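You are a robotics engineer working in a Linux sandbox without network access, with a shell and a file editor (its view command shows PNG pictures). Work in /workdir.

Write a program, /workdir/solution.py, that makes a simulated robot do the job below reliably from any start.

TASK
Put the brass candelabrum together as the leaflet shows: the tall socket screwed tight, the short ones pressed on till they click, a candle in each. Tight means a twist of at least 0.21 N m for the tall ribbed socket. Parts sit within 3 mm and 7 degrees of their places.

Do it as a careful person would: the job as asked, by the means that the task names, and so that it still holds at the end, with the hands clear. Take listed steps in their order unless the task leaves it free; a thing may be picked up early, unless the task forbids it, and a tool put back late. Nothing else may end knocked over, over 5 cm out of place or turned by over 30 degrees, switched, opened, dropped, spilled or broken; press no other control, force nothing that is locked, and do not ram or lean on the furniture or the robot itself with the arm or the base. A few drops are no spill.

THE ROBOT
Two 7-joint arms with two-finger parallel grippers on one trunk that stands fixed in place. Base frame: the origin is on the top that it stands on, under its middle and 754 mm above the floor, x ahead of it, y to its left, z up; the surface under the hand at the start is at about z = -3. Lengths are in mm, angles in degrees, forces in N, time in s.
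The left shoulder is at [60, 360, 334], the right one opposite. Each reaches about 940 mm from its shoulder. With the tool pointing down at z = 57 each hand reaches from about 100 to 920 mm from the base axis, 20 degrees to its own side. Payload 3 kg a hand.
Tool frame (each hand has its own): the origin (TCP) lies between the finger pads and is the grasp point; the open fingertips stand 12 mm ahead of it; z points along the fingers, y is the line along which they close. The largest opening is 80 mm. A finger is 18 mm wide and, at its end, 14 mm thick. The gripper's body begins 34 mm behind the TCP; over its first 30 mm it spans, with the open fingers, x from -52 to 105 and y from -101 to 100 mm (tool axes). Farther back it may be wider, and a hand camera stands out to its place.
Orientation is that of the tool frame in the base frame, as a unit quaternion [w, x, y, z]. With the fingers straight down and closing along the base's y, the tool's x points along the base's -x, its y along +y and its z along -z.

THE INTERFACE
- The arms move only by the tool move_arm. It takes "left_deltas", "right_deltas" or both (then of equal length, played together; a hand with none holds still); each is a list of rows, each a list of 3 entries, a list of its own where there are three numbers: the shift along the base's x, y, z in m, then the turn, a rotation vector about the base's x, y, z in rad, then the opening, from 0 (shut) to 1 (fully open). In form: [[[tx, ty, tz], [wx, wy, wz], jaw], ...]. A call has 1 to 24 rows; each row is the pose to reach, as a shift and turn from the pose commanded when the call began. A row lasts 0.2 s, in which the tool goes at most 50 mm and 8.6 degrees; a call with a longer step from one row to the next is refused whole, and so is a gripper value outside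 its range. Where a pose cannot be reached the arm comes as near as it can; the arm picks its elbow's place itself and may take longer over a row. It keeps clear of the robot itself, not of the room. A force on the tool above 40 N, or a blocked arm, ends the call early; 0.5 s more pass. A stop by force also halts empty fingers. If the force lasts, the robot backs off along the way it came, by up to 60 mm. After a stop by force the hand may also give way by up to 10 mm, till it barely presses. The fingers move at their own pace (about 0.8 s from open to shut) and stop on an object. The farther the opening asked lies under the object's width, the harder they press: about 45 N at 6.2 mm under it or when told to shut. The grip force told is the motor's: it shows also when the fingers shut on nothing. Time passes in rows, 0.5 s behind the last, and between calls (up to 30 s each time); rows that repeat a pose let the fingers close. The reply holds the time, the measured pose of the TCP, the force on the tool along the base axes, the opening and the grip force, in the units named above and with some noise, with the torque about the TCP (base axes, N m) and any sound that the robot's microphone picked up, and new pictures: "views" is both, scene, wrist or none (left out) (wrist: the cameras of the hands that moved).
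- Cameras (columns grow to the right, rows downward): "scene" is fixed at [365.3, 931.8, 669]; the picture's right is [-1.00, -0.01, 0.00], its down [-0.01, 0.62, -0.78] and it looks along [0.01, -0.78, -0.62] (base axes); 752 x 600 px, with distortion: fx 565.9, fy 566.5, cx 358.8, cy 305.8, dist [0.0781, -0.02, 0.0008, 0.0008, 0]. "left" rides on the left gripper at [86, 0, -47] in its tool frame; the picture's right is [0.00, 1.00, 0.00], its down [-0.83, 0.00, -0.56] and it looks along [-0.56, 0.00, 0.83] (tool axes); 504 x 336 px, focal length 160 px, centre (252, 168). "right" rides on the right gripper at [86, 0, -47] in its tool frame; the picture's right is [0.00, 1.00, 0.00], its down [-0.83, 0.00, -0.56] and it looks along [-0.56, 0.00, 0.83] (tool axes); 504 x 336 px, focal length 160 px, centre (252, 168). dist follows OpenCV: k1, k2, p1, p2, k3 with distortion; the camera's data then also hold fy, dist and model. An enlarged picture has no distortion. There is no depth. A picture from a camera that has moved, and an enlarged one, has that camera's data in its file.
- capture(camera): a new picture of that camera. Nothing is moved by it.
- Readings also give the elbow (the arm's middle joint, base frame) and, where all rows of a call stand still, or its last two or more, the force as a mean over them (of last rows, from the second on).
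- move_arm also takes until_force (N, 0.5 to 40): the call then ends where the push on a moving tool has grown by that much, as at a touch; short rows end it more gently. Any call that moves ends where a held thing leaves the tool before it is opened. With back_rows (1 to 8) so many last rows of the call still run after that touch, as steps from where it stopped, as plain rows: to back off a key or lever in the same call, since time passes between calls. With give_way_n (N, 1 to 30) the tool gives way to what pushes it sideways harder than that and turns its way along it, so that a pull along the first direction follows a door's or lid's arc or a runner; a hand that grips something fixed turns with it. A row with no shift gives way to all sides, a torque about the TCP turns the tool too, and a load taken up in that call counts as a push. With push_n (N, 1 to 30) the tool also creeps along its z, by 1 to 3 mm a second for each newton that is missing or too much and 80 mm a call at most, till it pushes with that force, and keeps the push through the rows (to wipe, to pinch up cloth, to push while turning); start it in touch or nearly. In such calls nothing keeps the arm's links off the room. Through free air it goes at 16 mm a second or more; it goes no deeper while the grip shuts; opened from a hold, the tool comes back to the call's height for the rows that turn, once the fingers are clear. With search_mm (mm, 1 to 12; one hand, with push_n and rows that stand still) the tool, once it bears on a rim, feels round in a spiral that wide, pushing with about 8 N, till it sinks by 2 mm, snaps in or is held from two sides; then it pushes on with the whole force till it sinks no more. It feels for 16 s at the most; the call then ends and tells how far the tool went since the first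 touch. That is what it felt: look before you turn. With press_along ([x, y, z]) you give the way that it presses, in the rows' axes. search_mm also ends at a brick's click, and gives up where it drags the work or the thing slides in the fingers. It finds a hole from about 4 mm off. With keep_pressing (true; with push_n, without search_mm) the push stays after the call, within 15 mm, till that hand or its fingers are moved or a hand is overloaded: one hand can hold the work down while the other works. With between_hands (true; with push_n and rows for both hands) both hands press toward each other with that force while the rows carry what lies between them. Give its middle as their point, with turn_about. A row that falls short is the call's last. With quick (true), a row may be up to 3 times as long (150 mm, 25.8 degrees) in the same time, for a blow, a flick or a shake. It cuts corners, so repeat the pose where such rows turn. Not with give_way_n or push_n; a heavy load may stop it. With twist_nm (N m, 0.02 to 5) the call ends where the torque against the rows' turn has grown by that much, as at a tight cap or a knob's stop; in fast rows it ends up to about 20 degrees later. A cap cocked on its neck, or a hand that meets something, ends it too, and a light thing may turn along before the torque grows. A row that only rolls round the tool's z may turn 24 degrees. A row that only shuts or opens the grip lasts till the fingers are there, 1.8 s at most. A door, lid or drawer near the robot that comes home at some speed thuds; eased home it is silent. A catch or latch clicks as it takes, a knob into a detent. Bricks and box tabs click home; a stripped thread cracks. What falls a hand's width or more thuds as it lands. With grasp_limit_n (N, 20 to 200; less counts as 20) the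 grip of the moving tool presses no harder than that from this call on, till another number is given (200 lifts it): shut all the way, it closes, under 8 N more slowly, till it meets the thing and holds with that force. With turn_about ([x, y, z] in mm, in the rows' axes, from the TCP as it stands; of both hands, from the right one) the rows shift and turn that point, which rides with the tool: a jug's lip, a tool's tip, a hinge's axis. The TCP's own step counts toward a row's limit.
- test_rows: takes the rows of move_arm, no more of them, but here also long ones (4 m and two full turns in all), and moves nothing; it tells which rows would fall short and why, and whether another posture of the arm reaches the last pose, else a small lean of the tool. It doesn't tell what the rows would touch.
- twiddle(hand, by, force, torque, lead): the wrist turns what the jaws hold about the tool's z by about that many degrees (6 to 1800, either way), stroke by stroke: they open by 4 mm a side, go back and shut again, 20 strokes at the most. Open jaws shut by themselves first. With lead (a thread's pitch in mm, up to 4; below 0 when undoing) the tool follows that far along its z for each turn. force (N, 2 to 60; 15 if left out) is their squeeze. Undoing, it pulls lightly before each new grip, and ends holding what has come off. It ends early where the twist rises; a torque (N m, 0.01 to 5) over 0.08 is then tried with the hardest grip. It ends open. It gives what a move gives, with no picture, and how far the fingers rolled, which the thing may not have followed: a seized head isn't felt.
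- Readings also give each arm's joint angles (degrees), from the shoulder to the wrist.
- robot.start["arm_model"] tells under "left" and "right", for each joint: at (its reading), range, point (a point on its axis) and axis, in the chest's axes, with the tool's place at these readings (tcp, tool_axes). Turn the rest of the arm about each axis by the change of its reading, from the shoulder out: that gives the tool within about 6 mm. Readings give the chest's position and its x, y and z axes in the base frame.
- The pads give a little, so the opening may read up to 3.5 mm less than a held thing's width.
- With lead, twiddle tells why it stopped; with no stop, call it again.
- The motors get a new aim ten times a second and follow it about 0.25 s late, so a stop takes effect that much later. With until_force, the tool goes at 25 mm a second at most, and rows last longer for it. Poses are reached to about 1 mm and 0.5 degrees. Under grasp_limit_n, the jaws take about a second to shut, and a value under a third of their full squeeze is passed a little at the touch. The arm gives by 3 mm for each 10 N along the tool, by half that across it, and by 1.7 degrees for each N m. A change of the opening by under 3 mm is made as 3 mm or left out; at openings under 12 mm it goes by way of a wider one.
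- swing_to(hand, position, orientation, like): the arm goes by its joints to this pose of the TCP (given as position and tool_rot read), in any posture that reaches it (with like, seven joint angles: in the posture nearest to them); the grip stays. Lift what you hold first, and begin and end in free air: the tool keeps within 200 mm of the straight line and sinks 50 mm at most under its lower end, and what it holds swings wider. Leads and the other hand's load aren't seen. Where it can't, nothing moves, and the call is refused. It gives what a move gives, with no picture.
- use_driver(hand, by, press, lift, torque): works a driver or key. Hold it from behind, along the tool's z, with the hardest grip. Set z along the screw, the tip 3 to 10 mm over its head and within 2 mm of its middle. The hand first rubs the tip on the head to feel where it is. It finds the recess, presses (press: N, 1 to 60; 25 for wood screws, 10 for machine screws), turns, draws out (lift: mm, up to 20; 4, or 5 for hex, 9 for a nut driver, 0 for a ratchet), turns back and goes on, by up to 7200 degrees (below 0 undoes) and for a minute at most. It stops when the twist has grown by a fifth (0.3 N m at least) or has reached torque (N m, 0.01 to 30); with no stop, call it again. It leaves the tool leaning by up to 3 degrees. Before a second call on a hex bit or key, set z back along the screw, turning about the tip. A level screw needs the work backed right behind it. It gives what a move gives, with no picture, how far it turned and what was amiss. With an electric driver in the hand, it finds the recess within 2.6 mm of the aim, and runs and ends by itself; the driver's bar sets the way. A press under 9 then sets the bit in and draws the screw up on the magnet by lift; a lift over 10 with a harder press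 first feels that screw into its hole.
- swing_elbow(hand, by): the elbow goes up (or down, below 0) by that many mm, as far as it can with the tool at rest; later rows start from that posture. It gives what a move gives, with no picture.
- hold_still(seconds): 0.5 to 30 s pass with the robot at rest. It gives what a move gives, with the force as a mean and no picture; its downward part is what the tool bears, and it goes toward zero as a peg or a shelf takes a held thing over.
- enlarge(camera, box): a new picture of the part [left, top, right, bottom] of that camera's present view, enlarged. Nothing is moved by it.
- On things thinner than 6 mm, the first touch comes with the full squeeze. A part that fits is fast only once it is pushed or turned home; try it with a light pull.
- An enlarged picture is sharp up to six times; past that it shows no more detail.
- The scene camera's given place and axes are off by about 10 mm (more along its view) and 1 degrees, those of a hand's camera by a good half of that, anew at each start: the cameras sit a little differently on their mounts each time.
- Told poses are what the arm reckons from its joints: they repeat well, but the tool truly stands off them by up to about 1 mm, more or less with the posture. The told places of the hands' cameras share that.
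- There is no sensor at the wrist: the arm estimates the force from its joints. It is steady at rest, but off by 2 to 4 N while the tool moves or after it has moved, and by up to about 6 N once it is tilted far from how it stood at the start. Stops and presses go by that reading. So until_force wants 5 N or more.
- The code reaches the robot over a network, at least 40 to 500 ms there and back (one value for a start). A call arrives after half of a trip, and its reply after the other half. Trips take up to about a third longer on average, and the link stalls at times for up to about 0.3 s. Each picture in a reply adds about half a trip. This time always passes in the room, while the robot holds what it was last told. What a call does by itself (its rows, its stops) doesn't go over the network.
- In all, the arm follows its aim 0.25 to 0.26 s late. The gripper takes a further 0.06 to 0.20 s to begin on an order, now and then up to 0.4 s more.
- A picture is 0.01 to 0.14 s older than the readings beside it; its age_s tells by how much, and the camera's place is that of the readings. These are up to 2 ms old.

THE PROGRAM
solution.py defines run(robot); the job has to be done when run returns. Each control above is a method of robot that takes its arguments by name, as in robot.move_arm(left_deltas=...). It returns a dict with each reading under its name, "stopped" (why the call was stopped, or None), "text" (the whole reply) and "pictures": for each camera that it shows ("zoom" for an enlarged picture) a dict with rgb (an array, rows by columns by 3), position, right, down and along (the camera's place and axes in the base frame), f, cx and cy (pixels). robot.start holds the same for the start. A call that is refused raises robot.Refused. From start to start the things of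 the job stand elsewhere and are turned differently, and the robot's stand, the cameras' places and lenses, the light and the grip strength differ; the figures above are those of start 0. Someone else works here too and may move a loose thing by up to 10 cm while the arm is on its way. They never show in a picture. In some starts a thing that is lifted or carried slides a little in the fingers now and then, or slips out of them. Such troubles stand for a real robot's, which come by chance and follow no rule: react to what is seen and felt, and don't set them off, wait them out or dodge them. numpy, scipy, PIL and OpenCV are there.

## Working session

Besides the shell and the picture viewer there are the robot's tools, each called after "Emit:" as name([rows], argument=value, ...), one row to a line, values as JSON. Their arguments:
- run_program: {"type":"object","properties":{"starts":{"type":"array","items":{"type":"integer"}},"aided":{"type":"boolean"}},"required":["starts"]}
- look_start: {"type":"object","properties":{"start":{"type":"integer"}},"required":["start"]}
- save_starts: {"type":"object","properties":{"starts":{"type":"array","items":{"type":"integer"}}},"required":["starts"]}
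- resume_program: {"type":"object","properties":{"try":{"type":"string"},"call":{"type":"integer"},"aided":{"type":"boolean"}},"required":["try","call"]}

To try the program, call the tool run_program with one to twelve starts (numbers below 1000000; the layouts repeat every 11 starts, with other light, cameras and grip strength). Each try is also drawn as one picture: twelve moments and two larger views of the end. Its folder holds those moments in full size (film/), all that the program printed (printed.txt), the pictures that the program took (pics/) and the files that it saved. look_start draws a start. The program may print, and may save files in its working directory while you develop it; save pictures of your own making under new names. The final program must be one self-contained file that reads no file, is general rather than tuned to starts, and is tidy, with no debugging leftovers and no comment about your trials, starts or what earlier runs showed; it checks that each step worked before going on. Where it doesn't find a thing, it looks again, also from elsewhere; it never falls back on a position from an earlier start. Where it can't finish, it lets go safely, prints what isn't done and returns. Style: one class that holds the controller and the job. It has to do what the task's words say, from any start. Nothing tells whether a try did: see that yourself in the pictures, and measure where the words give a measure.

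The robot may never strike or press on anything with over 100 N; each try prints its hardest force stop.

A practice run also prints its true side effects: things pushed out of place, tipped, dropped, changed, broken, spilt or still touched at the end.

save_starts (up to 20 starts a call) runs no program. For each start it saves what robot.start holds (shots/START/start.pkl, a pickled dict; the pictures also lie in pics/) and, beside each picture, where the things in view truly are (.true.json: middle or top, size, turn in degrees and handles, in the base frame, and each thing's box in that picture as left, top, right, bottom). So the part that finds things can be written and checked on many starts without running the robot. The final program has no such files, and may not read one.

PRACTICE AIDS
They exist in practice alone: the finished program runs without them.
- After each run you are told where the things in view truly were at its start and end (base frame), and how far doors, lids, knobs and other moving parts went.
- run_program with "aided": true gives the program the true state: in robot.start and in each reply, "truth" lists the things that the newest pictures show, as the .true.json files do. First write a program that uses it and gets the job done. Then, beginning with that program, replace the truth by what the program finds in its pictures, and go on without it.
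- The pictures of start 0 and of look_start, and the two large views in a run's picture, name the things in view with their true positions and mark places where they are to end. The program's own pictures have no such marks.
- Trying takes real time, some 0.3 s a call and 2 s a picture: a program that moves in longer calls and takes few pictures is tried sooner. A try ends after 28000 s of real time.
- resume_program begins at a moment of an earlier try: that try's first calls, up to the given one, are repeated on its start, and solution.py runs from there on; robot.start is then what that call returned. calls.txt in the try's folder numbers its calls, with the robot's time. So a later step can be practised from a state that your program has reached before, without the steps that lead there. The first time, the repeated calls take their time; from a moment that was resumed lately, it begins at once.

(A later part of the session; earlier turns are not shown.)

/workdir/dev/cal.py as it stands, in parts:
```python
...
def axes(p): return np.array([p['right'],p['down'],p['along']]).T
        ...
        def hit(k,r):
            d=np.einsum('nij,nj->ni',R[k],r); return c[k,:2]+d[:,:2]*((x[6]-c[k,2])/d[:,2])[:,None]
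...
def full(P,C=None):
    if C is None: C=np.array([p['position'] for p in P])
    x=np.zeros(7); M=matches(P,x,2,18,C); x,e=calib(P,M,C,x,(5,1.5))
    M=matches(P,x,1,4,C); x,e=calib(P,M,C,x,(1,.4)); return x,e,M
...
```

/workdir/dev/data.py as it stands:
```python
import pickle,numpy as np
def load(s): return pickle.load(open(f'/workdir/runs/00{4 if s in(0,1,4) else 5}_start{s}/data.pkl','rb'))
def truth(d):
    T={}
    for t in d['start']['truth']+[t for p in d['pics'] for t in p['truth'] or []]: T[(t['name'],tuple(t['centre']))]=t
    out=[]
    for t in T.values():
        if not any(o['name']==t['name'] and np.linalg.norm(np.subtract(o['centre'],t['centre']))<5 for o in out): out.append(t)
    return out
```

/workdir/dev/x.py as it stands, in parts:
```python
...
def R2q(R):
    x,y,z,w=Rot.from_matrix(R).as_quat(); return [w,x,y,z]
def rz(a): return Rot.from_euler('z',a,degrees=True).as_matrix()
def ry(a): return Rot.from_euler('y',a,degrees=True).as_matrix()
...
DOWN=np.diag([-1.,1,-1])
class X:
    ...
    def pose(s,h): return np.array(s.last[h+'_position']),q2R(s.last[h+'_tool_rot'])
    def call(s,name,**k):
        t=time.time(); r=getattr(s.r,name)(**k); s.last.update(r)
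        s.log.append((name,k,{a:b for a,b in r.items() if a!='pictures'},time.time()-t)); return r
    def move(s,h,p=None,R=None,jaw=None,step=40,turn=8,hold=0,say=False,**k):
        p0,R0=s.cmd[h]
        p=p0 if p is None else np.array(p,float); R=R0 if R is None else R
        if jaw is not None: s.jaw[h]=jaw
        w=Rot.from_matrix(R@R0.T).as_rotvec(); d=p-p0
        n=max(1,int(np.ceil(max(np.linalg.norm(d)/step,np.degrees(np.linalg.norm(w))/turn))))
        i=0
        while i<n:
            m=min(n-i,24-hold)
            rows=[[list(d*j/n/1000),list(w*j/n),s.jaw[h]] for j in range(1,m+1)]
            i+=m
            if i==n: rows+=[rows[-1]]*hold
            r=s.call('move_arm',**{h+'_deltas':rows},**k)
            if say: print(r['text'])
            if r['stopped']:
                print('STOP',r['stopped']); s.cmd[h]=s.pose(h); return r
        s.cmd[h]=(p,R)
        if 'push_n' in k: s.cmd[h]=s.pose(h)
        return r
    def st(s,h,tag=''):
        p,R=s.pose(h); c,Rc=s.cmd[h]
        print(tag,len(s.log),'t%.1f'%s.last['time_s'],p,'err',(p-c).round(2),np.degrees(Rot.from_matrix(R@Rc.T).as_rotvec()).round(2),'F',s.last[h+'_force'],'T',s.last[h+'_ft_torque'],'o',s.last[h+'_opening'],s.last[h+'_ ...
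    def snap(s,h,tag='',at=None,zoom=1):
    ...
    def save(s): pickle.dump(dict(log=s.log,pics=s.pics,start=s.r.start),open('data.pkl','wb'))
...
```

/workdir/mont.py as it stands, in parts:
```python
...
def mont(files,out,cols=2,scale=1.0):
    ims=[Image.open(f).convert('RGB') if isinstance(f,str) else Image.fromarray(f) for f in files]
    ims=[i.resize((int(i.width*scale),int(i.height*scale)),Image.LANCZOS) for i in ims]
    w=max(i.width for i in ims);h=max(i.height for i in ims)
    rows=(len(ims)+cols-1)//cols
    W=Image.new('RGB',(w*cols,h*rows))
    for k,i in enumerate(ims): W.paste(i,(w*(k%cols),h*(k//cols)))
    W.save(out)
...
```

```bash
cd /workdir; sed 's/ q \[.*//' runs/007_start8/log.txt | cut -c1-420; python3 -c "
import pickle,mont
d=pickle.load(open('runs/007_start8/data.pkl','rb'))
print([(i,p['tag']) for i,p in enumerate(d['pics'])])
mont.mont([p['rgb'] for p in d['pics'] if not p['tag'].startswith('after')][:12],'v/a.png',3)
"
```

```text
at 6 t12.8 [262.2 529.8  76.2] err [ 0.2 -0.2  0.2] [ 0.08 -0.14  0.09] F [0.1, 0.9, 2.2] T [-0.22, -0.04, 0.04] o 56.0 0.1
grip 7 t14.6 [262.2 529.8  76. ] err [ 0.2 -0.2  0. ] [-0.03 -0.11  0.09] F [0.3, 1.1, 2.1] T [-0.25, -0.03, 0.04] o 31.5 31.6
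up 8 t16.4 [262.5 529.9 116.2] err [ 0.5 -0.1  0.2] [ 0.08 -0.14  0.09] F [-0.1, 0.7, -2.0] T [-0.09, -0.12, 0.0] o 31.5 32.2
show column 11 t23.0 [399.7  59.6 365.3] err [-0.3 -0.4  0.3] [ 0.  0. -0.] F [0.7, 2.3, -2.4] T [-0.32, -0.06, 0.04] o 31.5 31.8
hover 17 t28.6 [263.1 108.8 244.2] err [ 0.1 -0.2  0.2] [ 0.  0. -0.] F [-0.2, 0.6, -1.1] T [-0.07, -0.05, 0.07] o 31.5 32.1
down 19 t36.8 [263.3 109.  143. ] err [0.3 0.  0. ] [0.   0.   0.08] F [-0.3, 0.3, -0.9] T [-0.15, -0.15, 0.27] o 31.5 32.0
{}
[('candelabrum foot', [263.0, 109.0, 86.0], [-1.0, 174.0], -109.0, 0), ('tall column', [263.0, 109.0, 64.0], [29.0, 99.0], -6.0, 0)]
at 26 t48.6 [360.3 417.   22.9] err [ 0.3  0.  -0.1] [ 0.16 -0.01 -0.  ] F [-0.1, -0.8, 0.9] T [0.08, 0.01, 0.17] o 47.5 0.1
grip 27 t49.9 [360.2 417.   22.9] err [ 0.2  0.  -0.1] [ 0.16 -0.01 -0.  ] F [-0.6, -0.8, 1.1] T [0.06, -0.02, 0.09] o 31.8 32.1
up 28 t51.8 [359.9 416.9  63.2] err [-0.1 -0.1  0.2] [ 0.16 -0.01 -0.  ] F [0.6, 1.3, -2.6] T [-0.11, -0.07, -0.11] o 31.8 32.1
show arm 31 t59.1 [400.2 109.8 335. ] err [ 0.2 -0.2  0. ] [-0.11  0.11  0.11] F [0.8, 0.6, -2.5] T [-0.04, 0.15, 0.14] o 31.8 31.7
hover 40 t67.4 [263.  109.3 191.3] err [0.  0.3 0.3] [ 0.03  0.16 -0.12] F [-0.9, 0.7, -1.1] T [-0.15, -0.15, 0.2] o 31.8 31.9
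down 41 t71.3 [262.8 109.  142.9] err [-0.2  0.  -0.1] [ 0.03  0.16 -0.12] F [-0.4, 0.0, -1.2] T [-0.12, -0.07, 0.24] o 31.8 32.0
{}
[('candelabrum foot', [263.0, 109.0, 86.0], [-1.0, 174.0], -109.0, 0), ('tall column', [263.0, 109.0, 64.0], [29.0, 99.0], -6.0, 0), ('curved arm', [263.0, 109.0, 114.0], [99.0, 128.0], -109.0, 0)]
at 48 t81.3 [422.1 411.2  23.2] err [0.1 0.2 0.2] [ 0.16 -0.01  0.16] F [0.6, -0.1, 1.2] T [-0.04, -0.09, 0.11] o 47.8 0.0
grip 49 t82.6 [421.9 411.3  23.2] err [-0.1  0.3  0.2] [ 0.16 -0.01  0.16] F [0.3, -0.2, 1.0] T [0.02, -0.09, 0.16] o 31.8 32.3
up 50 t84.4 [421.7 411.2  63.4] err [-0.3  0.2  0.4] [ 0.16 -0.01  0.16] F [0.3, 0.6, -3.5] T [-0.21, -0.04, -0.03] o 31.8 32.5
hover 55 t92.0 [263.1 109.1 191.1] err [0.1 0.1 0.1] [-0.34  0.06 -0.  ] F [0.3, 0.2, -0.9] T [-0.1, -0.08, 0.07] o 31.8 31.3
down 56 t95.9 [262.3 109.4 143.6] err [-0.7  0.4  0.6] [-0.19  0.26 -0.  ] F [-4.6, -0.8, 1.2] T [0.06, -0.2, 0.04] o 31.8 32.4
{}
[('candelabrum foot', [263.0, 109.0, 86.0], [-1.0, 174.0], -109.0, 0), ('tall column', [263.0, 109.0, 64.0], [29.0, 99.0], -6.0, 0), ('curved arm', [263.0, 109.0, 130.0], [115.0, 144.0], -19.0, 0), ('curved arm', [263.0, 109.0, 114.0], [99.0, 128.0], -109.0, 0)]
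at 63 t104.0 [242.8 375.6 300.2] err [  40.8 -153.4  272.2] [ 0.08 -0.14  4.35] F [0.0, -1.2, 0.4] T [0.19, -0.24, -0.05] o 55.8 0.0
grip 64 t105.4 [242.8 375.6 300.2] err [  40.8 -153.4  272.2] [ 0.08 -0.14  4.35] F [-0.1, -1.3, 0.5] T [0.18, -0.24, -0.05] o 0.0 24.7
up 65 t107.3 [242.7 375.8 340. ] err [  40.7 -153.2  272. ] [ 0.08 -0.14  4.35] F [0.5, 0.4, 0.2] T [-0.04, -0.19, -0.13] o 0.0 25.1
show ball 68 t113.7 [441.3 -93.9 610.7] err [  41.3 -153.9  271.7] [-0.    0.16  4.3 ] F [0.4, 0.8, 0.8] T [-0.24, -0.04, 0.1] o 0.0 24.8
hover 74 t119.5 [304.2 -44.5 468.5] err [  41.2 -153.5  272.5] [-0.1   0.06  4.16] F [0.2, 0.0, 0.9] T [-0.09, -0.03, 0.12] o 0.0 25.0
down 75 t123.9 [304.  -44.5 412.9] err [  41.  -153.5  271.9] [0.02 0.26 4.16] F [0.4, 0.6, 2.0] T [-0.06, 0.01, 0.23] o 0.0 25.0
{}
[('candelabrum foot', [263.0, 109.0, 86.0], [-1.0, 174.0], -109.0, 0), ('tall column', [263.0, 109.0, 64.0], [29.0, 99.0], -6.0, 0), ('curved arm', [263.0, 109.0, 130.0], [115.0, 144.0], -19.0, 0), ('curved arm', [263.0, 109.0, 114.0], [99.0, 128.0], -109.0, 0)]
at 82 t134.2 [303.6 418.4 233.5] err [  8.6 -30.6 211. ] [-0.1   0.05  3.95] F [0.5, 0.5, 1.3] T [-0.03, -0.01, 0.18] o 57.4 0.0
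grip 83 t135.7 [303.5 418.4 233.4] err [  8.5 -30.6 210.9] [-0.15 -0.06  3.95] F [0.5, 0.6, 1.2] T [-0.04, -0.01, 0.18] o 0.0 24.5
up 84 t137.5 [302.9 417.9 272.6] err [  7.9 -31.1 210.1] [-0.15 -0.06  3.95] F [0.8, -0.3, -0.6] T [0.07, 0.16, -0.08] o 0.0 24.9
show pan 87 t143.8 [408.3  28.9 554.6] err [  8.3 -31.1 210.6] [-0.08 -0.08  4.13] F [-0.2, 2.5, 0.7] T [-0.36, 0.07, 0.05] o 0.0 24.7
hover 93 t149.6 [271.2  78.4 401. ] err [  8.2 -30.6 210.5] [-0.12 -0.19  3.9 ] F [-0.4, 0.2, 2.3] T [0.03, -0.12, 0.18] o 0.0 24.6
down 94 t152.4 [271.5  78.2 370.9] err [  8.5 -30.8 210.9] [-0.12 -0.19  3.9 ] F [0.0, 0.0, 2.5] T [-0.16, -0.07, -0.06] o 0.0 24.9
{}
[('candelabrum foot', [263.0, 109.0, 86.0], [-1.0, 174.0], -109.0, 0), ('tall column', [263.0, 109.0, 64.0], [29.0, 99.0], -6.0, 0), ('curved arm', [263.0, 109.0, 130.0], [115.0, 144.0], -19.0, 0), ('curved arm', [263.0, 109.0, 114.0], [99.0, 128.0], -109.0, 0)]
[(0, 'column'), (1, 'incolumn'), (2, 'aftercolumn'), (3, 'arm'), (4, 'arm'), (5, 'arm'), (6, 'arm'), (7, 'inarm'), (8, 'afterarm'), (9, 'inarm'), (10, 'afterarm'), (11, 'ball'), (12, 'inball'), (13, 'afterball'), (14, 'pan'), (15, 'inpan'), (16, 'afterpan')]
```

View /workdir/v/a.png

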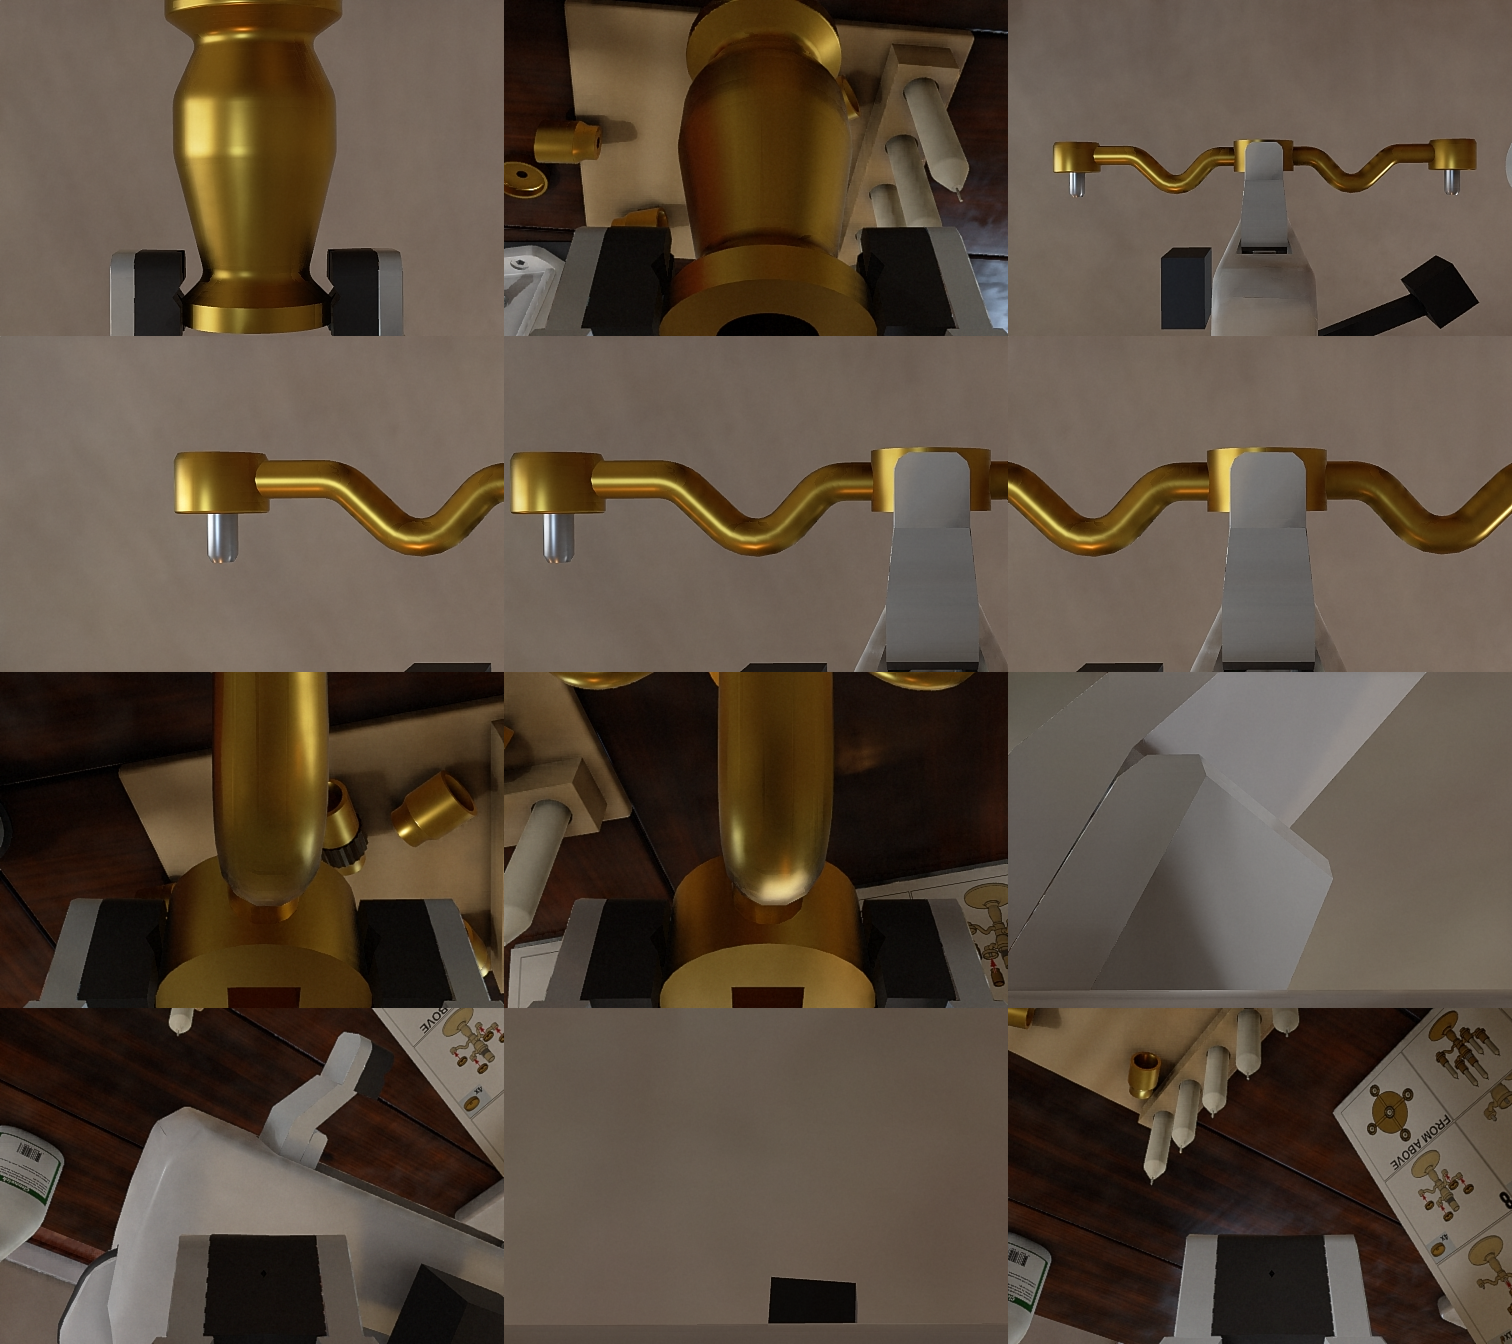

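```bash
cd /workdir; python3 -c "
import pickle
d=pickle.load(open('runs/007_start8/data.pkl','rb'))
base=set(d['log'][0][2])
for i,l in enumerate(d['log'][:64]):
    e={k:v for k,v in l[2].items() if k not in base and 'times' not in k and 'allow' not in k}
    if e: print(i+1,l[0],e)
"
python3 - <<'E'
s=open('dev/x.py').read()
s=s.replace("        if 'push_n' in k: s.cmd[h]=s.pose(h)\n","        if 'push_n' in k or 'short' in r['text']: s.cmd[h]=s.pose(h)\n")
s=s.replace("s.last.update(r)\n","s.last.update(r)\n        e={a:b for a,b in r.items() if not a.startswith(('left_','right_','chest')) and a not in('text','truth','pictures','time_s','stopped') and 'times;' not in a and 'allow' not in a}\n        if e: print('   >>',name,e)\n")
open('dev/x.py','w').write(s)
E
cat dev/x.py > solution.py; cat >> solution.py <<'E'
def run(robot):
    x=X(robot); import sys; sys.stdout=open('log.txt','w')
    F=np.array([263,109.])
    try:
        h='left'
        def show(tag,dz,yaw=-90,zoom=6):
            x.move(h,[400,200,350],rz(yaw)@DOWN); x.move(h,[400,60 if yaw else 110,335+dz],hold=2); p,R=x.pose(h)
            x.snap('right',tag,p-[0,0,dz],zoom); x.pics[-1]['other']=(p,R)
            x.move(h,[350,150,350])
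        def pick(p,R,jaw):
            x.move(h,[420,p[1],300],R,jaw=jaw); x.move(h,p-R[:,2]*60+[0,0,30]); x.move(h,p-R[:,2]*30); x.move(h,p,step=15,hold=1); x.st(h,'at')
            x.move(h,jaw=0); x.st(h,'grip'); x.move(h,[p[0],p[1],p[2]+90],step=15,hold=3); x.st(h,'up')
        def tr(tag,at):
            pic=x.snap(h,'after'+tag,at,2)
            print([(t['name'],t['centre'],t['foot_top_z'],t['yaw'],t['tilt']) for t in pic['truth'] if np.hypot(*np.subtract(t['centre'][:2],at[:2]))<20 and (tag in t['name'] or 'foot' in t['name'])])
        def put(tag,F,yaw,z0,z1,jaw):
            x.move(h,[420,300,300]); x.move(h,[*F,z0+60],rz(yaw)@DOWN); x.move(h,[*F,z0+22],hold=2); p,R=x.pose(h); x.snap(h,'in'+tag,p-[0,0,20],3)
            x.move(h,[*F,z0+3],hold=2); x.st(h,'hover')
            r=x.move(h,[*F,z1],step=3,until_force=8); x.st(h,'down')
            r=x.move(h,jaw=jaw); p=x.pose(h)[0]; x.move(h,[p[0],p[1],230]); tr(tag,[*F,130])
            x.move(h,[p[0],p[1],300]); x.move(h,[420,300,300])
        pick(np.array([202,529,28]),rz(20)@DOWN@ry(30),.7); 
        x.move(h,[400,450,300]);x.move(h,[400,200,350],rz(-90)@DOWN@ry(30)); x.move(h,[400,130,340],rz(-90)@DOWN@ry(30),hold=2);  x.snap('right','ball',x.pose(h)[0],6); x.pics[-1]['other']=x.pose(h)
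        x.move(h,[400,200,350]); x.move(h,[*F,250],rz(-64)@DOWN@ry(30)); x.move(h,[*F,196]); x.move(h,[*F,145],step=3,until_force=8); x.st(h,'ball down'); x.move(h,jaw=.6); x.move(h,[*F,230]); tr('ball',[*F,130]);x.move(h,[420,300,300])
        pick(np.array([295,449,22.5]),rz(-50)@DOWN,.72); x.move(h,[420,400,300]); show('pan',9); put('pan',F,-64,174+13.5,160,.7)
        a=np.radians(-19); G=F+100*np.array([np.cos(a),np.sin(a)])
        pick(np.array([288,374,22.5]),rz(-50)@DOWN,.72); put('pan',G,-19,144+13.5,130,.7)
        x.move(h,[400,450,350])
        h='right'; x.move(h,[400,-150,330],rz(90)@DOWN)
        pick(np.array([253.3,-53,26.5]),rz(89)@DOWN@ry(50),.52)
        x.move(h,[240,-130,130],rz(90)@DOWN@ry(-40)); x.snap(h,'intall',x.pose(h)[0]-[0,0,15],3); x.move(h,[240,-130,58]);  x.move(h,[240,-130,45],step=2,until_force=6); x.st(h,'set')
        x.move(h,jaw=.6); x.move(h,x.pose(h)[0]+[0,0,60]); tr('tall',[240,-130,30]); x.snap('scene','sc')
    finally: x.save(); sys.stdout.flush()
E
```

```text
7 move_arm {'left_mean force': [0.28, 1.03, 2.14], 'right_mean force': [-0.64, 2.34, -1.6]}
8 move_arm {'left_mean force': [-0.26, 0.6, -2.06], 'right_mean force': [-0.63, 2.36, -1.59]}
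11 move_arm {'left_mean force': [0.52, 1.42, -2.2], 'right_mean force': [-0.46, 2.12, -1.41]}
15 move_arm {'left_mean force': [0.27, 0.03, -0.78], 'right_mean force': [0.27, 2.13, -1.23]}
17 move_arm {'left_mean force': [0.06, 0.4, -1.27], 'right_mean force': [0.27, 2.12, -1.21]}
20 move_arm {'left_mean force': [0.15, 0.54, 0.48], 'right_mean force': [0.3, 2.18, -1.13]}
27 move_arm {'left_mean force': [-0.32, -0.9, 0.87], 'right_mean force': [-0.51, 1.68, -1.45]}
28 move_arm {'left_mean force': [0.49, 1.14, -2.55], 'right_mean force': [-0.65, 1.99, -1.31]}
31 move_arm {'left_mean force': [1.04, 0.3, -2.36], 'right_mean force': [2.34, 2.29, -1.94]}
38 move_arm {'left_mean force': [0.8, -0.58, -1.32], 'right_mean force': [2.08, 2.56, -1.62]}
40 move_arm {'left_mean force': [-0.53, 0.19, -1.23], 'right_mean force': [2.09, 2.51, -1.6]}
42 move_arm {'left_mean force': [0.01, 0.33, 0.46], 'right_mean force': [2.12, 2.53, -1.62]}
49 move_arm {'left_mean force': [0.42, -0.25, 1.13], 'right_mean force': [1.68, 2.81, -0.11]}
50 move_arm {'left_mean force': [0.11, 0.56, -3.53], 'right_mean force': [1.7, 2.82, -0.12]}
53 move_arm {'left_mean force': [-0.31, 0.25, -1.37], 'right_mean force': [1.64, 3.43, -0.04]}
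55 move_arm {'left_mean force': [0.48, 0.16, -1.09], 'right_mean force': [1.63, 3.46, -0.05]}
57 move_arm {'left_mean force': [0.14, 0.03, 0.86], 'right_mean force': [1.65, 3.45, -0.06]}
61 move_arm {'left hand out of reach, approached as far as the arm can': "row 8 (row 8: the arm would meet the robot's body; short by 39.0 mm and 1.0 degrees)"}
62 move_arm {'left hand out of reach, approached as far as the arm can': 'row 1 (row 1: joint 4 at its end (1 is at the shoulder); short by 37.0 mm and 0.0 degrees)'}
63 move_arm {'left hand out of reach, approached as far as the arm can': "row 1 (row 1: the arm would meet the robot's body; short by 12.0 mm and 0.0 degrees)"}
64 move_arm {'left_mean force': [-0.02, -1.27, 0.41], 'right_mean force': [2.01, 4.21, -0.65]}
```

Emit:
resume_program(try="007_start8", call=60, aided=true)

```text
start 8: the program ran to its end; ended at 209 s after 73 calls; force stops 3, the hardest at 184 N; side effects: none; picture: runs/008_start8/film.png
truly, at the start (base frame, mm): candelabrum foot middle [263.0, 109.0, 86.0], turned -109.0 degrees; tall column middle [262.0, 530.0, 44.0], turned 55.0 degrees; brass ball middle [202.0, 529.0, 24.0], turned -2.0 degrees; curved arm middle [422.0, 411.0, 24.0], turned -96.0 degrees; curved arm middle [360.0, 417.0, 24.0], turned -96.0 degrees; drip pan middle [295.0, 449.0, 13.0], turned -96.0 degrees; short candle middle [371.0, -52.0, 59.0], turned -96.0 degrees; drip pan middle [288.0, 374.0, 13.0], turned -96.0 degrees; short candle middle [366.0, -104.0, 59.0], turned -96.0 degrees; drip pan middle [189.0, 433.0, 13.0], turned -10.0 degrees; short candle middle [360.0, -156.0, 59.0], turned -96.0 degrees; drip pan middle [226.0, 291.0, 12.0], turned -50.0 degrees; short candle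 middle [355.0, -207.0, 59.0], turned -96.0 degrees; short candle middle [350.0, -259.0, 59.0], turned -96.0 degrees; tall ribbed socket middle [253.0, -68.0, 25.0], turned 89.0 degrees; short socket middle [310.0, -72.0, 24.0], turned -148.0 degrees
truly, at the end (base frame, mm): candelabrum foot middle [263.0, 109.0, 86.0], turned -109.0 degrees; tall column middle [263.0, 109.0, 64.0], turned -6.0 degrees; brass ball middle [201.0, 530.0, 24.0], turned -5.0 degrees; curved arm middle [263.0, 109.0, 130.0], turned -20.0 degrees; curved arm middle [263.0, 109.0, 114.0], turned -111.0 degrees; drip pan middle [264.0, 109.0, 161.0], turned -113.0 degrees; short candle middle [371.0, -52.0, 59.0], turned -96.0 degrees; drip pan middle [288.0, 374.0, 13.0], turned -96.0 degrees; short candle middle [366.0, -104.0, 59.0], turned -96.0 degrees; drip pan middle [189.0, 433.0, 13.0], turned -10.0 degrees; short candle middle [360.0, -156.0, 59.0], turned -96.0 degrees; drip pan middle [226.0, 290.0, 12.0], turned -51.0 degrees; short candle middle [355.0, -207.0, 59.0], turned -96.0 degrees; short candle middle [350.0, -259.0, 59.0], turned -96.0 degrees; tall ribbed socket middle [253.0, -68.0, 25.0], turned 89.0 degrees; short socket middle [310.0, -72.0, 24.0], turned -148.0 degrees
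```

```bash
cd /workdir; R=$(ls -d runs/* | tail -1); sed 's/ q \[.*//' $R/log.txt | cut -c1-420; python3 -c "
import pickle,mont
d=pickle.load(open('$R/data.pkl','rb'))
print([(i,p['tag']) for i,p in enumerate(d['pics'])])
mont.mont([p['rgb'] for p in d['pics'] if p['tag'] not in('afterball','afterpan','sc')][:12],'v/a.png',3)
"
```

```text
at 4 t108.9 [202.5 528.   27.9] err [ 0.5 -1.  -0.1] [0.26 0.18 0.19] F [3.0, 1.9, -0.3] T [-0.17, 0.2, 0.04] o 55.8 0.1
grip 5 t110.0 [202.6 528.   27.9] err [ 0.6 -1.  -0.1] [0.15 0.16 0.22] F [2.8, 1.7, -0.2] T [-0.19, 0.17, 0.08] o 36.6 32.3
   >> move_arm {'stopped in row 5 (left hand)': 'the held thing left the tool; the commanded pose is now the measured one'}
STOP stopped in row 5 (left hand): the held thing left the tool; the commanded pose is now the measured one
up 6 t111.5 [203.  528.   94.3] err [0. 0. 0.] [0. 0. 0.] F [2.0, 1.1, -3.0] T [-0.15, 0.34, -0.14] o 0.0 24.6
   >> move_arm {'stopped in row 4 (left hand)': "the force on the tool changed by as much as was asked; the commanded pose now lies on the row's line, as far along as the tool got"}
STOP stopped in row 4 (left hand): the force on the tool changed by as much as was asked; the commanded pose now lies on the row's line, as far along as the tool got
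ball down 14 t124.5 [262.4 109.6 189. ] err [0. 0. 0.] [0. 0. 0.] F [2.2, 0.5, 3.7] T [-0.17, 0.1, 0.25] o 0.0 25.1
[('candelabrum foot', [263.0, 109.0, 86.0], [-1.0, 174.0], -109.0, 0)]
   >> move_arm {'left hand out of reach, approached as far as the arm can': 'row 6 (row 6: joint 4 at its end (1 is at the shoulder); short by 16.0 mm and 0.0 degrees)'}
at 22 t137.8 [295.3 449.3  22.5] err [0.3 0.3 0. ] [-0.1   0.05  0.  ] F [0.3, 1.3, 1.3] T [-0.26, -0.09, 0.14] o 57.4 0.1
grip 23 t139.6 [295.3 449.2  22.4] err [ 0.3  0.2 -0.1] [-0.21  0.1  -0.  ] F [0.5, 1.2, 1.4] T [-0.23, -0.08, 0.15] o 42.4 31.4
   >> move_arm {'left hand out of reach, approached as far as the arm can': 'row 5 (row 5: joint 4 at its end (1 is at the shoulder); short by 10.0 mm and 0.0 degrees)'}
up 24 t141.2 [296.2 450.   88.3] err [0. 0. 0.] [0. 0. 0.] F [0.6, -0.6, -1.6] T [0.03, -0.18, 0.0] o 42.4 32.3
hover 34 t155.7 [262.9 108.8 190. ] err [-0.1 -0.2 -0.5] [-0.13  0.22 -0.11] F [0.9, 0.0, 1.9] T [-0.12, -0.03, 0.13] o 42.4 32.0
   >> move_arm {'stopped in row 10 (left hand)': "the force on the tool changed by as much as was asked; the commanded pose now lies on the row's line, as far along as the tool got"}
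STOP stopped in row 10 (left hand): the force on the tool changed by as much as was asked; the commanded pose now lies on the row's line, as far along as the tool got
down 35 t158.3 [262.4 109.5 169.8] err [0. 0. 0.] [0. 0. 0.] F [0.4, -0.4, 2.0] T [-0.05, -0.01, 0.08] o 42.4 31.7
[('candelabrum foot', [263.0, 109.0, 86.0], [-1.0, 174.0], -109.0, 0), ('drip pan', [263.0, 109.0, 160.0], [156.0, 165.0], -109.0, 0)]
   >> move_arm {'left hand out of reach, approached as far as the arm can': "row 5 (row 5: the arm would meet the robot's body; short by 26.0 mm and 0.0 degrees)"}
   >> move_arm {'left hand out of reach, approached as far as the arm can': "row 1 (row 1: the arm would meet the robot's body; short by 38.0 mm and 0.0 degrees)"}
   >> move_arm {'left hand out of reach, approached as far as the arm can': "row 1 (row 1: the arm would meet the robot's body; short by 15.0 mm and 0.0 degrees)"}
at 44 t168.8 [326.3 373.3 164.1] err [0. 0. 0.] [0. 0. 0.] F [1.2, -0.2, 1.2] T [0.01, -0.08, 0.1] o 56.3 0.1
grip 45 t170.2 [326.3 373.3 164.1] err [0. 0. 0.] [0. 0. 0.] F [1.4, -0.2, 1.2] T [0.02, -0.07, 0.1] o 0.0 22.0
   >> move_arm {'left hand out of reach, approached as far as the arm can': "row 1 (row 1: the arm would meet the robot's body; short by 13.0 mm and 0.0 degrees)"}
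up 46 t171.1 [326.3 373.3 164.1] err [0. 0. 0.] [0. 0. 0.] F [1.3, -0.2, 1.4] T [0.01, -0.07, 0.1] o 0.0 22.9
hover 51 t177.8 [356.9  76.4 160.6] err [-0.65 -0.04  0.1 ] [ 0.21 -0.15  0.11] F [-0.2, 0.1, 2.3] T [-0.1, -0.11, 0.24] o 0.0 22.2
   >> move_arm {'stopped in row 5 (left hand)': "the force on the tool changed by as much as was asked; the commanded pose now lies on the row's line, as far along as the tool got"}
STOP stopped in row 5 (left hand): the force on the tool changed by as much as was asked; the commanded pose now lies on the row's line, as far along as the tool got
down 52 t179.4 [357.3  76.3 153.2] err [0. 0. 0.] [0. 0. 0.] F [-0.6, 0.5, 0.8] T [-0.1, -0.04, 0.07] o 0.0 22.7
[]
   >> move_arm {'stops so far': '1, the hardest at 184 N', 'stopped in row 7 (right hand)': 'the force on the tool passed its limit at 184 N (the readings are from after the stop); the commanded pose is now the measured one'}
STOP stopped in row 7 (right hand): the force on the tool passed its limit at 184 N (the readings are from after the stop); the commanded pose is now the measured one
   >> move_arm {'stops so far': '2, the hardest at 184 N', 'stopped in row 2 (right hand)': 'the force on the tool passed its limit at 52 N (the readings are from after the stop); the commanded pose is now the measured one'}
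STOP stopped in row 2 (right hand): the force on the tool passed its limit at 52 N (the readings are from after the stop); the commanded pose is now the measured one
   >> move_arm {'stops so far': '3, the hardest at 184 N', 'stopped in row 4 (right hand)': 'the force on the tool passed its limit at 49 N (the readings are from after the stop); the commanded pose is now the measured one'}
STOP stopped in row 4 (right hand): the force on the tool passed its limit at 49 N (the readings are from after the stop); the commanded pose is now the measured one
at 63 t196.2 [276.6 -10.9 109.9] err [0. 0. 0.] [0. 0. 0.] F [-4.1, -0.5, 1.8] T [-0.1, -0.3, 0.24] o 41.9 0.0
   >> move_arm {'stops so far': '3, the hardest at 184 N'}
grip 64 t197.6 [276.6 -10.7 110.2] err [0.  0.2 0.3] [-0.51 -0.08  0.21] F [-3.9, -0.8, 1.3] T [-0.15, -0.25, 0.25] o 0.0 25.5
   >> move_arm {'stops so far': '3, the hardest at 184 N'}
up 65 t199.7 [253.2 -52.5 115.9] err [-0.1  0.5 -0.6] [-0.51 -0.08  0.21] F [-4.4, -0.6, 0.5] T [-0.22, -0.14, 0.28] o 0.0 25.1
   >> move_arm {'stops so far': '3, the hardest at 184 N'}
   >> move_arm {'stops so far': '3, the hardest at 184 N'}
   >> move_arm {'stops so far': '3, the hardest at 184 N'}
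set 69 t206.2 [ 240.2 -129.4   44.6] err [ 0.2  0.6 -0.4] [-0.59 -0.33 -0.29] F [-1.6, 1.8, -0.7] T [-0.02, -0.07, -0.12] o 0.0 25.3
   >> move_arm {'stops so far': '3, the hardest at 184 N'}
   >> move_arm {'stops so far': '3, the hardest at 184 N'}
[]
   >> capture {'taken': ''}
[(0, 'ball'), (1, 'afterball'), (2, 'pan'), (3, 'inpan'), (4, 'afterpan'), (5, 'inpan'), (6, 'afterpan'), (7, 'intall'), (8, 'aftertall'), (9, 'sc')]
```

View /workdir/v/a.png

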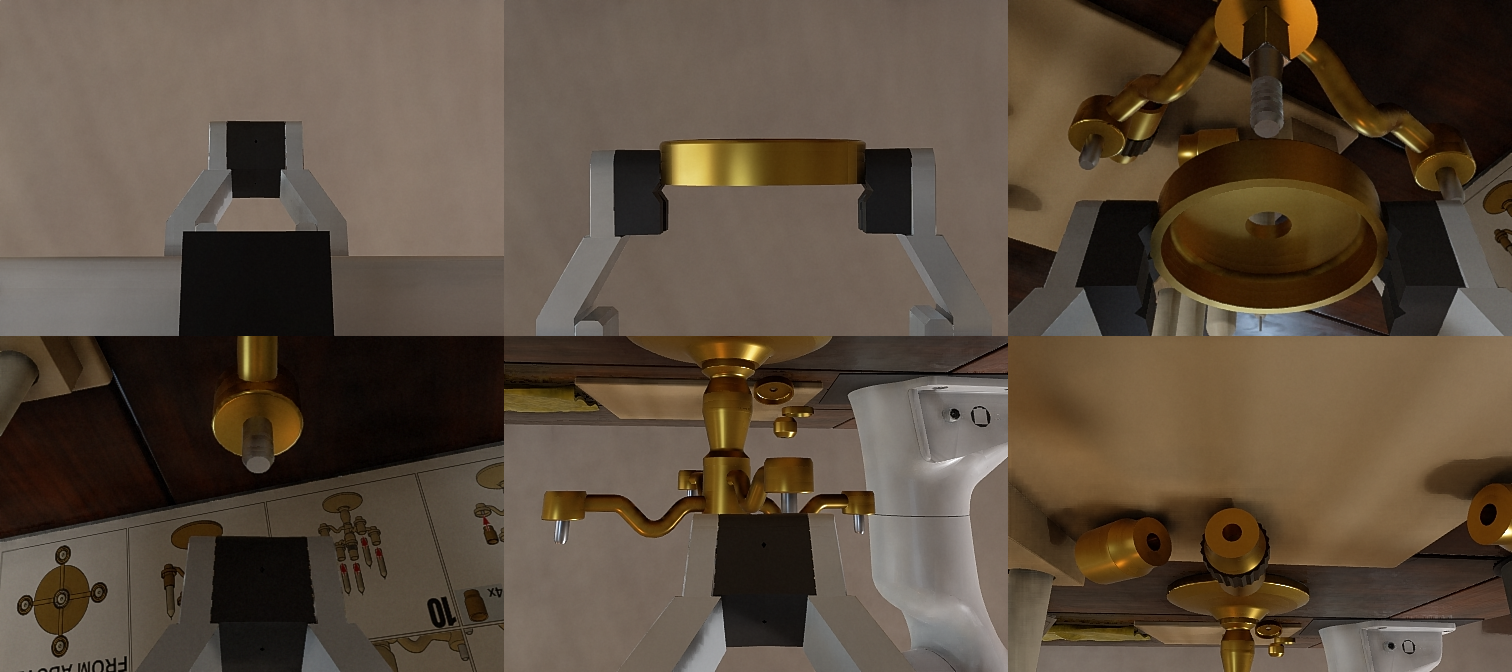

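```bash
cd /workdir
cat > dev/ikid.py <<'E'
import sys; sys.path.insert(0,'/workdir/dev')
from data import *; from x import *
import glob
np.set_printoptions(precision=0,suppress=True,linewidth=200)
def chain(m,q):
    R=np.eye(3); t=np.array([0,0,334.]); pts=[];ax=[]
    for k in range(7):
        p=np.array(m['point'][k]); a=np.array(m['axis'][k]); pts.append(R@p+t); ax.append(R@a)
        Rk=Rot.from_rotvec(a*np.radians(q[k]-m['at'][k])).as_matrix(); t=t+R@(p-Rk@p); R=R@Rk
    return np.array(pts),np.array(ax),R@m['tcp']+t,R@np.array(m['tool_axes']).T
for f in ['003_start6','004_start0','006_start8','007_start8']:
    d=pickle.load(open(f'/workdir/runs/{f}/data.pkl','rb')); last=d['start']; errs=[]
    for name,k,r,_ in d['log']:
        if name!='move_arm': continue
        h='left' if 'left_deltas' in k else 'right'; m=d['start']['arm_model'][h]
        q0=np.array(last[h+'_joint angles']); q1=np.array(r[h+'_joint angles']); last=r
        _,_,p0,R0=chain(m,q0); q=q0.copy(); mx=0
        for t,w,_ in k[h+'_deltas']:
            pt=p0+np.array(t)*1000; Rt=Rot.from_rotvec(w).as_matrix()@R0
            for it in range(5):
                P,A,p,R=chain(m,q); J=np.vstack([np.cross(A,p-P).T/1000,A.T])
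                e=np.r_[(pt-p)/1000,Rot.from_matrix(Rt@R.T).as_rotvec()]
                q=q+np.degrees(J.T@np.linalg.solve(J@J.T+1e-5*np.eye(6),e))
            mx=max(mx,q[3])
        if np.abs(q1-q0).max()>15:
            errs.append(np.abs(q-q1).max())
            if f<'005': print(h[0],len(k[h+'_deltas']),q0,q1,'pred-real',q-q1,'%.0f'%mx)
    print(f,np.array(errs))
E
python3 dev/ikid.py
```

```text
l 5 [  4.  -5.  -0. 123.   0.  62.   4.] [  5. -38.   0. 153.   0.  66.   5.] pred-real [ 0.  0. -0. -0. -0.  0. -0.] 152
l 5 [  5. -38.   0. 153.   0.  66.   5.] [  1. -20.  -5. 151.  -4.  83.  -2.] pred-real [ 0. -0. -0.  0. -0. -0.  0.] 152
l 5 [  1. -20.  -5. 151.  -4.  83.  -2.] [ -1. -48.  -6. 173.  -5.  55.  -2.] pred-real [ 0.  0.  0. -0. -0.  0.  0.] 173
l 12 [ -1. -48.  -6. 173.  -5.  55.  -2.] [-85. -33. 104. 168.  85.  32.  28.] pred-real [ 67.  35. -96.   8. -98. -30.  65.] 179
l 5 [-85. -33. 104. 168.  85.  32.  28.] [-52. -65.  50. 168.  47.  73.  47.] pred-real [ 3.  3. -3.  0. -3. -3.  3.] 173
l 15 [-52. -65.  50. 168.  47.  73.  47.] [  3. -65.  55. 165.  50.  74. -12.] pred-real [-0. -0.  0. -0.  0.  0. -0.] 173
l 6 [  2. -60.  63. 168.  57.  66. -14.] [  7. -53.  57. 169.  51.  60. -55.] pred-real [ 0. -0.  0.  0.  0. -0. -0.] 169
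l 6 [  7. -53.  57. 169.  51.  60. -55.] [ 14. -47.  50. 170.  44.  54. -95.] pred-real [-0.  0.  0. -0.  0.  0.  0.] 169
l 6 [ 14. -47.  50. 170.  44.  54. -95.] [  21.  -42.   42.  170.   36.   50. -134.] pred-real [ 0.  0. -0.  0. -0. -0. -0.] 170
003_start6 [ 0.  0.  0. 98.  3.  0.  0.  0.  0.]
l 3 [  5.   6.   1. 120.  -0.  55.   6.] [  5.   0.   1. 108.   0.  72.   6.] pred-real [ 0.  0. -0. -0.  0.  0.  0.] 116
l 11 [  5.   0.   1. 108.   0.  72.   6.] [-17. -16. -20. 125.  -6.  70.   6.] pred-real [ 0. -0. -0.  0. -0. -0.  0.] 126
r 3 [  4.   3.   5. 123.  -0.  54.   9.] [  4.  -3.   5. 112.   0.  71.   9.] pred-real [-0.  0.  0. -0. -0. -0. -0.] 120
r 11 [  4.  -3.   5. 112.   0.  71.   9.] [-18. -16. -19. 125.  -5.  70.   5.] pred-real [ 0. -0. -0. -0. -0.  0.  0.] 128
l 18 [-17. -16. -20. 125.  -6.  70.   6.] [ -2. -47. -24. 159. -32.  67. -86.] pred-real [ 0. -0. -0.  0. -0. -0.  0.] 159
l 14 [ -2. -47. -24. 159. -32.  67. -86.] [  43.  -40.  -27.  152.  -19.   66. -141.] pred-real [-1.  0.  1.  0.  0. -0. -0.] 160
l 23 [  43.  -40.  -27.  152.  -19.   66. -141.] [ 15. -10.  -8. 129.  -3.  94.  -2.] pred-real [ 1.  0. -1. -0. -0.  0.  0.] 152
l 10 [ 15. -10.  -8. 129.  -3.  94.  -2.] [ 20. -33.  10. 150.  25.  69.  64.] pred-real [-1.  0.  1. -0.  0.  0. -0.] 150
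l 14 [ 20. -33.  10. 150.  25.  69.  64.] [ -4. -18. -31. 124.  -9.  71.   8.] pred-real [ 2. -0. -1. -0. -1.  0.  1.] 152
r 18 [-18. -16. -19. 125.  -5.  70.   5.] [ -3. -47. -23. 159. -31.  66. -87.] pred-real [ 0.  0.  0. -0. -0.  0. -0.] 159
r 14 [ -3. -47. -23. 159. -31.  66. -87.] [  41.  -40.  -25.  152.  -17.   66. -142.] pred-real [ 0. -0. -0.  0. -0. -0.  0.] 160
r 23 [  41.  -40.  -25.  152.  -17.   66. -142.] [ 12. -10.  -6. 129.  -3.  94.  -3.] pred-real [ 1. -0. -1.  0.  0. -0.  0.] 152
r 10 [ 12. -10.  -6. 129.  -3.  94.  -3.] [ 18. -33.  12. 150.  26.  70.  63.] pred-real [-1. -0.  1.  0.  0.  0. -0.] 150
r 14 [ 18. -33.  12. 150.  26.  70.  63.] [ -6. -17. -30. 124.  -9.  71.   8.] pred-real [ 1. -0. -1. -0. -0.  0.  0.] 152
004_start0 [0. 0. 0. 0. 0. 1. 1. 1. 2. 0. 0. 1. 1. 1.]
006_start8 [ 1.  0.  1.  0.  0.  1.  0.  1.  1.  1.  2.  0.  2.  0.  0.  2.  0. 23.  3.]
007_start8 [  1.   1.   0. 114.   0.   1.  14.   0.   0.   0.   0.   0.   5.  71.   0.   2.  16.   0.   0.   0.   6.   1.   1.   5.   1.   0.  37.   4.   1.   2.   4.   0.   1.  18.   0.   0.   0.   3.]
```

```bash
cd /workdir
cat dev/x.py > solution.py; cat >> solution.py <<'E'
def chain(m,q):
    R=np.eye(3); t=np.array([0,0,334.]); pts=[];ax=[]
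    for k in range(7):
        p=np.array(m['point'][k]); a=np.array(m['axis'][k]); pts.append(R@p+t); ax.append(R@a)
        Rk=Rot.from_rotvec(a*np.radians(q[k]-m['at'][k])).as_matrix(); t=t+R@(p-Rk@p); R=R@Rk
    return np.array(pts),np.array(ax),R@m['tcp']+t,R@np.array(m['tool_axes']).T
def run(robot):
    x=X(robot); import sys; sys.stdout=open('log.txt','w')
    try:
        h='left'; m=robot.start['arm_model'][h]
        p=x.cmd[h][0].copy(); p[2]=380; x.move(h,p); x.st(h)
        for q in([0,-20,0,125,0,75,0],[30,-20,-30,125,-10,75,0],[45,-10,0,130,0,60,-120],[-10,-10,0,140,40,90,60],[-10,-10,0,140,40,90,62],[-60,-40,70,150,50,60,0]):
            _,_,p,R=chain(m,q)
            try: x.call('swing_to',hand=h,position=list(p),orientation=R2q(R),like=q)
            except robot.Refused as e: print('refused',e)
            x.cmd[h]=(p,R); x.st(h,str(q))
        x.move(h,hold=1); x.st(h,'zero row')
        x.call('swing_elbow',hand=h,by=200); x.st(h,'elbow')
        x.move(h,[350,100,300],DOWN); x.st(h)
        rng=np.random.default_rng(0)
        for i in range(5):
            g=np.array([350,100,300])+rng.uniform(-30,30,3); x.move(h,g); e=[x.pose(h)[0]-g]
            for k in range(4):
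                x.move(h,x.cmd[h][0]-e[-1]); e.append(x.pose(h)[0]-g)
            print(np.round(e,1).tolist())
    finally: x.save(); sys.stdout.flush()
E
cat > dev/orth.py <<'E'
from cal import *
from PIL import Image
d=load(8); V=[]
for h in('left','right'):
    P=[p for p in d['pics'] if p['hand']==h]; x,e,M=full(P); print(x)
    for p in P: V.append((p,axes(p)@Rot.from_rotvec(x[3:6]/300).as_matrix(),p['position']+axes(p)@x[:3]))
pickle.dump(V,open('/workdir/v/V8.pkl','wb'))
ims=[]
for p,A,c in V:
    K=np.array([[p['f'],0,p['cx']-.5],[0,p['f'],p['cy']-.5],[0,0,1]])
    H=K@A.T@np.column_stack([[0,-1,0],[-1,0,0],np.array([700,750,8.8])-c])
    o=cv2.warpPerspective(p['rgb'].astype(np.float32),H,(1500,850),flags=cv2.INTER_LINEAR|cv2.WARP_INVERSE_MAP,borderValue=(np.nan,)*3); ims.append(o)
Image.fromarray(np.nan_to_num(np.nanmedian(ims,0)*1.4).clip(0,255).astype(np.uint8)).save('/workdir/v/a.png')
E
cd dev; python3 orth.py 2>/dev/null
```

```text
[-1.67778605 -0.62977202  0.31010563  2.92738438  0.75355021 -0.32076923
  0.20514318]
[-1.61405525 -0.46676575  0.91155514  0.61344102 -1.01037685  2.17863321
 -1.14095603]
```

Emit:
run_program(starts=[8], aided=true)

```text
start 8: the program ran to its end; ended at 38 s after 35 calls; force stops 0; side effects: none; picture: runs/009_start8/film.png
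truly, at the start (base frame, mm): candelabrum foot middle [263.0, 109.0, 86.0], turned -109.0 degrees; tall column middle [262.0, 530.0, 44.0], turned 55.0 degrees; brass ball middle [202.0, 529.0, 24.0], turned -2.0 degrees; curved arm middle [422.0, 411.0, 24.0], turned -96.0 degrees; curved arm middle [360.0, 417.0, 24.0], turned -96.0 degrees; drip pan middle [295.0, 449.0, 13.0], turned -96.0 degrees; short candle middle [371.0, -52.0, 59.0], turned -96.0 degrees; drip pan middle [288.0, 374.0, 13.0], turned -96.0 degrees; short candle middle [366.0, -104.0, 59.0], turned -96.0 degrees; drip pan middle [189.0, 433.0, 13.0], turned -10.0 degrees; short candle middle [360.0, -156.0, 59.0], turned -96.0 degrees; drip pan middle [226.0, 291.0, 12.0], turned -50.0 degrees; short candle middle [355.0, -207.0, 59.0], turned -96.0 degrees; short candle middle [350.0, -259.0, 59.0], turned -96.0 degrees; tall ribbed socket middle [253.0, -68.0, 25.0], turned 89.0 degrees; short socket middle [310.0, -72.0, 24.0], turned -148.0 degrees
truly, at the end (base frame, mm): candelabrum foot middle [263.0, 109.0, 86.0], turned -109.0 degrees; tall column middle [262.0, 530.0, 44.0], turned 55.0 degrees; brass ball middle [202.0, 529.0, 24.0], turned -2.0 degrees; curved arm middle [422.0, 411.0, 24.0], turned -96.0 degrees; curved arm middle [360.0, 417.0, 24.0], turned -96.0 degrees; drip pan middle [295.0, 449.0, 13.0], turned -96.0 degrees; short candle middle [371.0, -52.0, 59.0], turned -96.0 degrees; drip pan middle [288.0, 374.0, 13.0], turned -96.0 degrees; short candle middle [366.0, -104.0, 59.0], turned -96.0 degrees; drip pan middle [189.0, 433.0, 13.0], turned -10.0 degrees; short candle middle [360.0, -156.0, 59.0], turned -96.0 degrees; drip pan middle [226.0,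 291.0, 12.0], turned -50.0 degrees; short candle middle [355.0, -207.0, 59.0], turned -96.0 degrees; short candle middle [350.0, -259.0, 59.0], turned -96.0 degrees; tall ribbed socket middle [253.0, -68.0, 25.0], turned 89.0 degrees; short socket middle [310.0, -72.0, 24.0], turned -148.0 degrees
```

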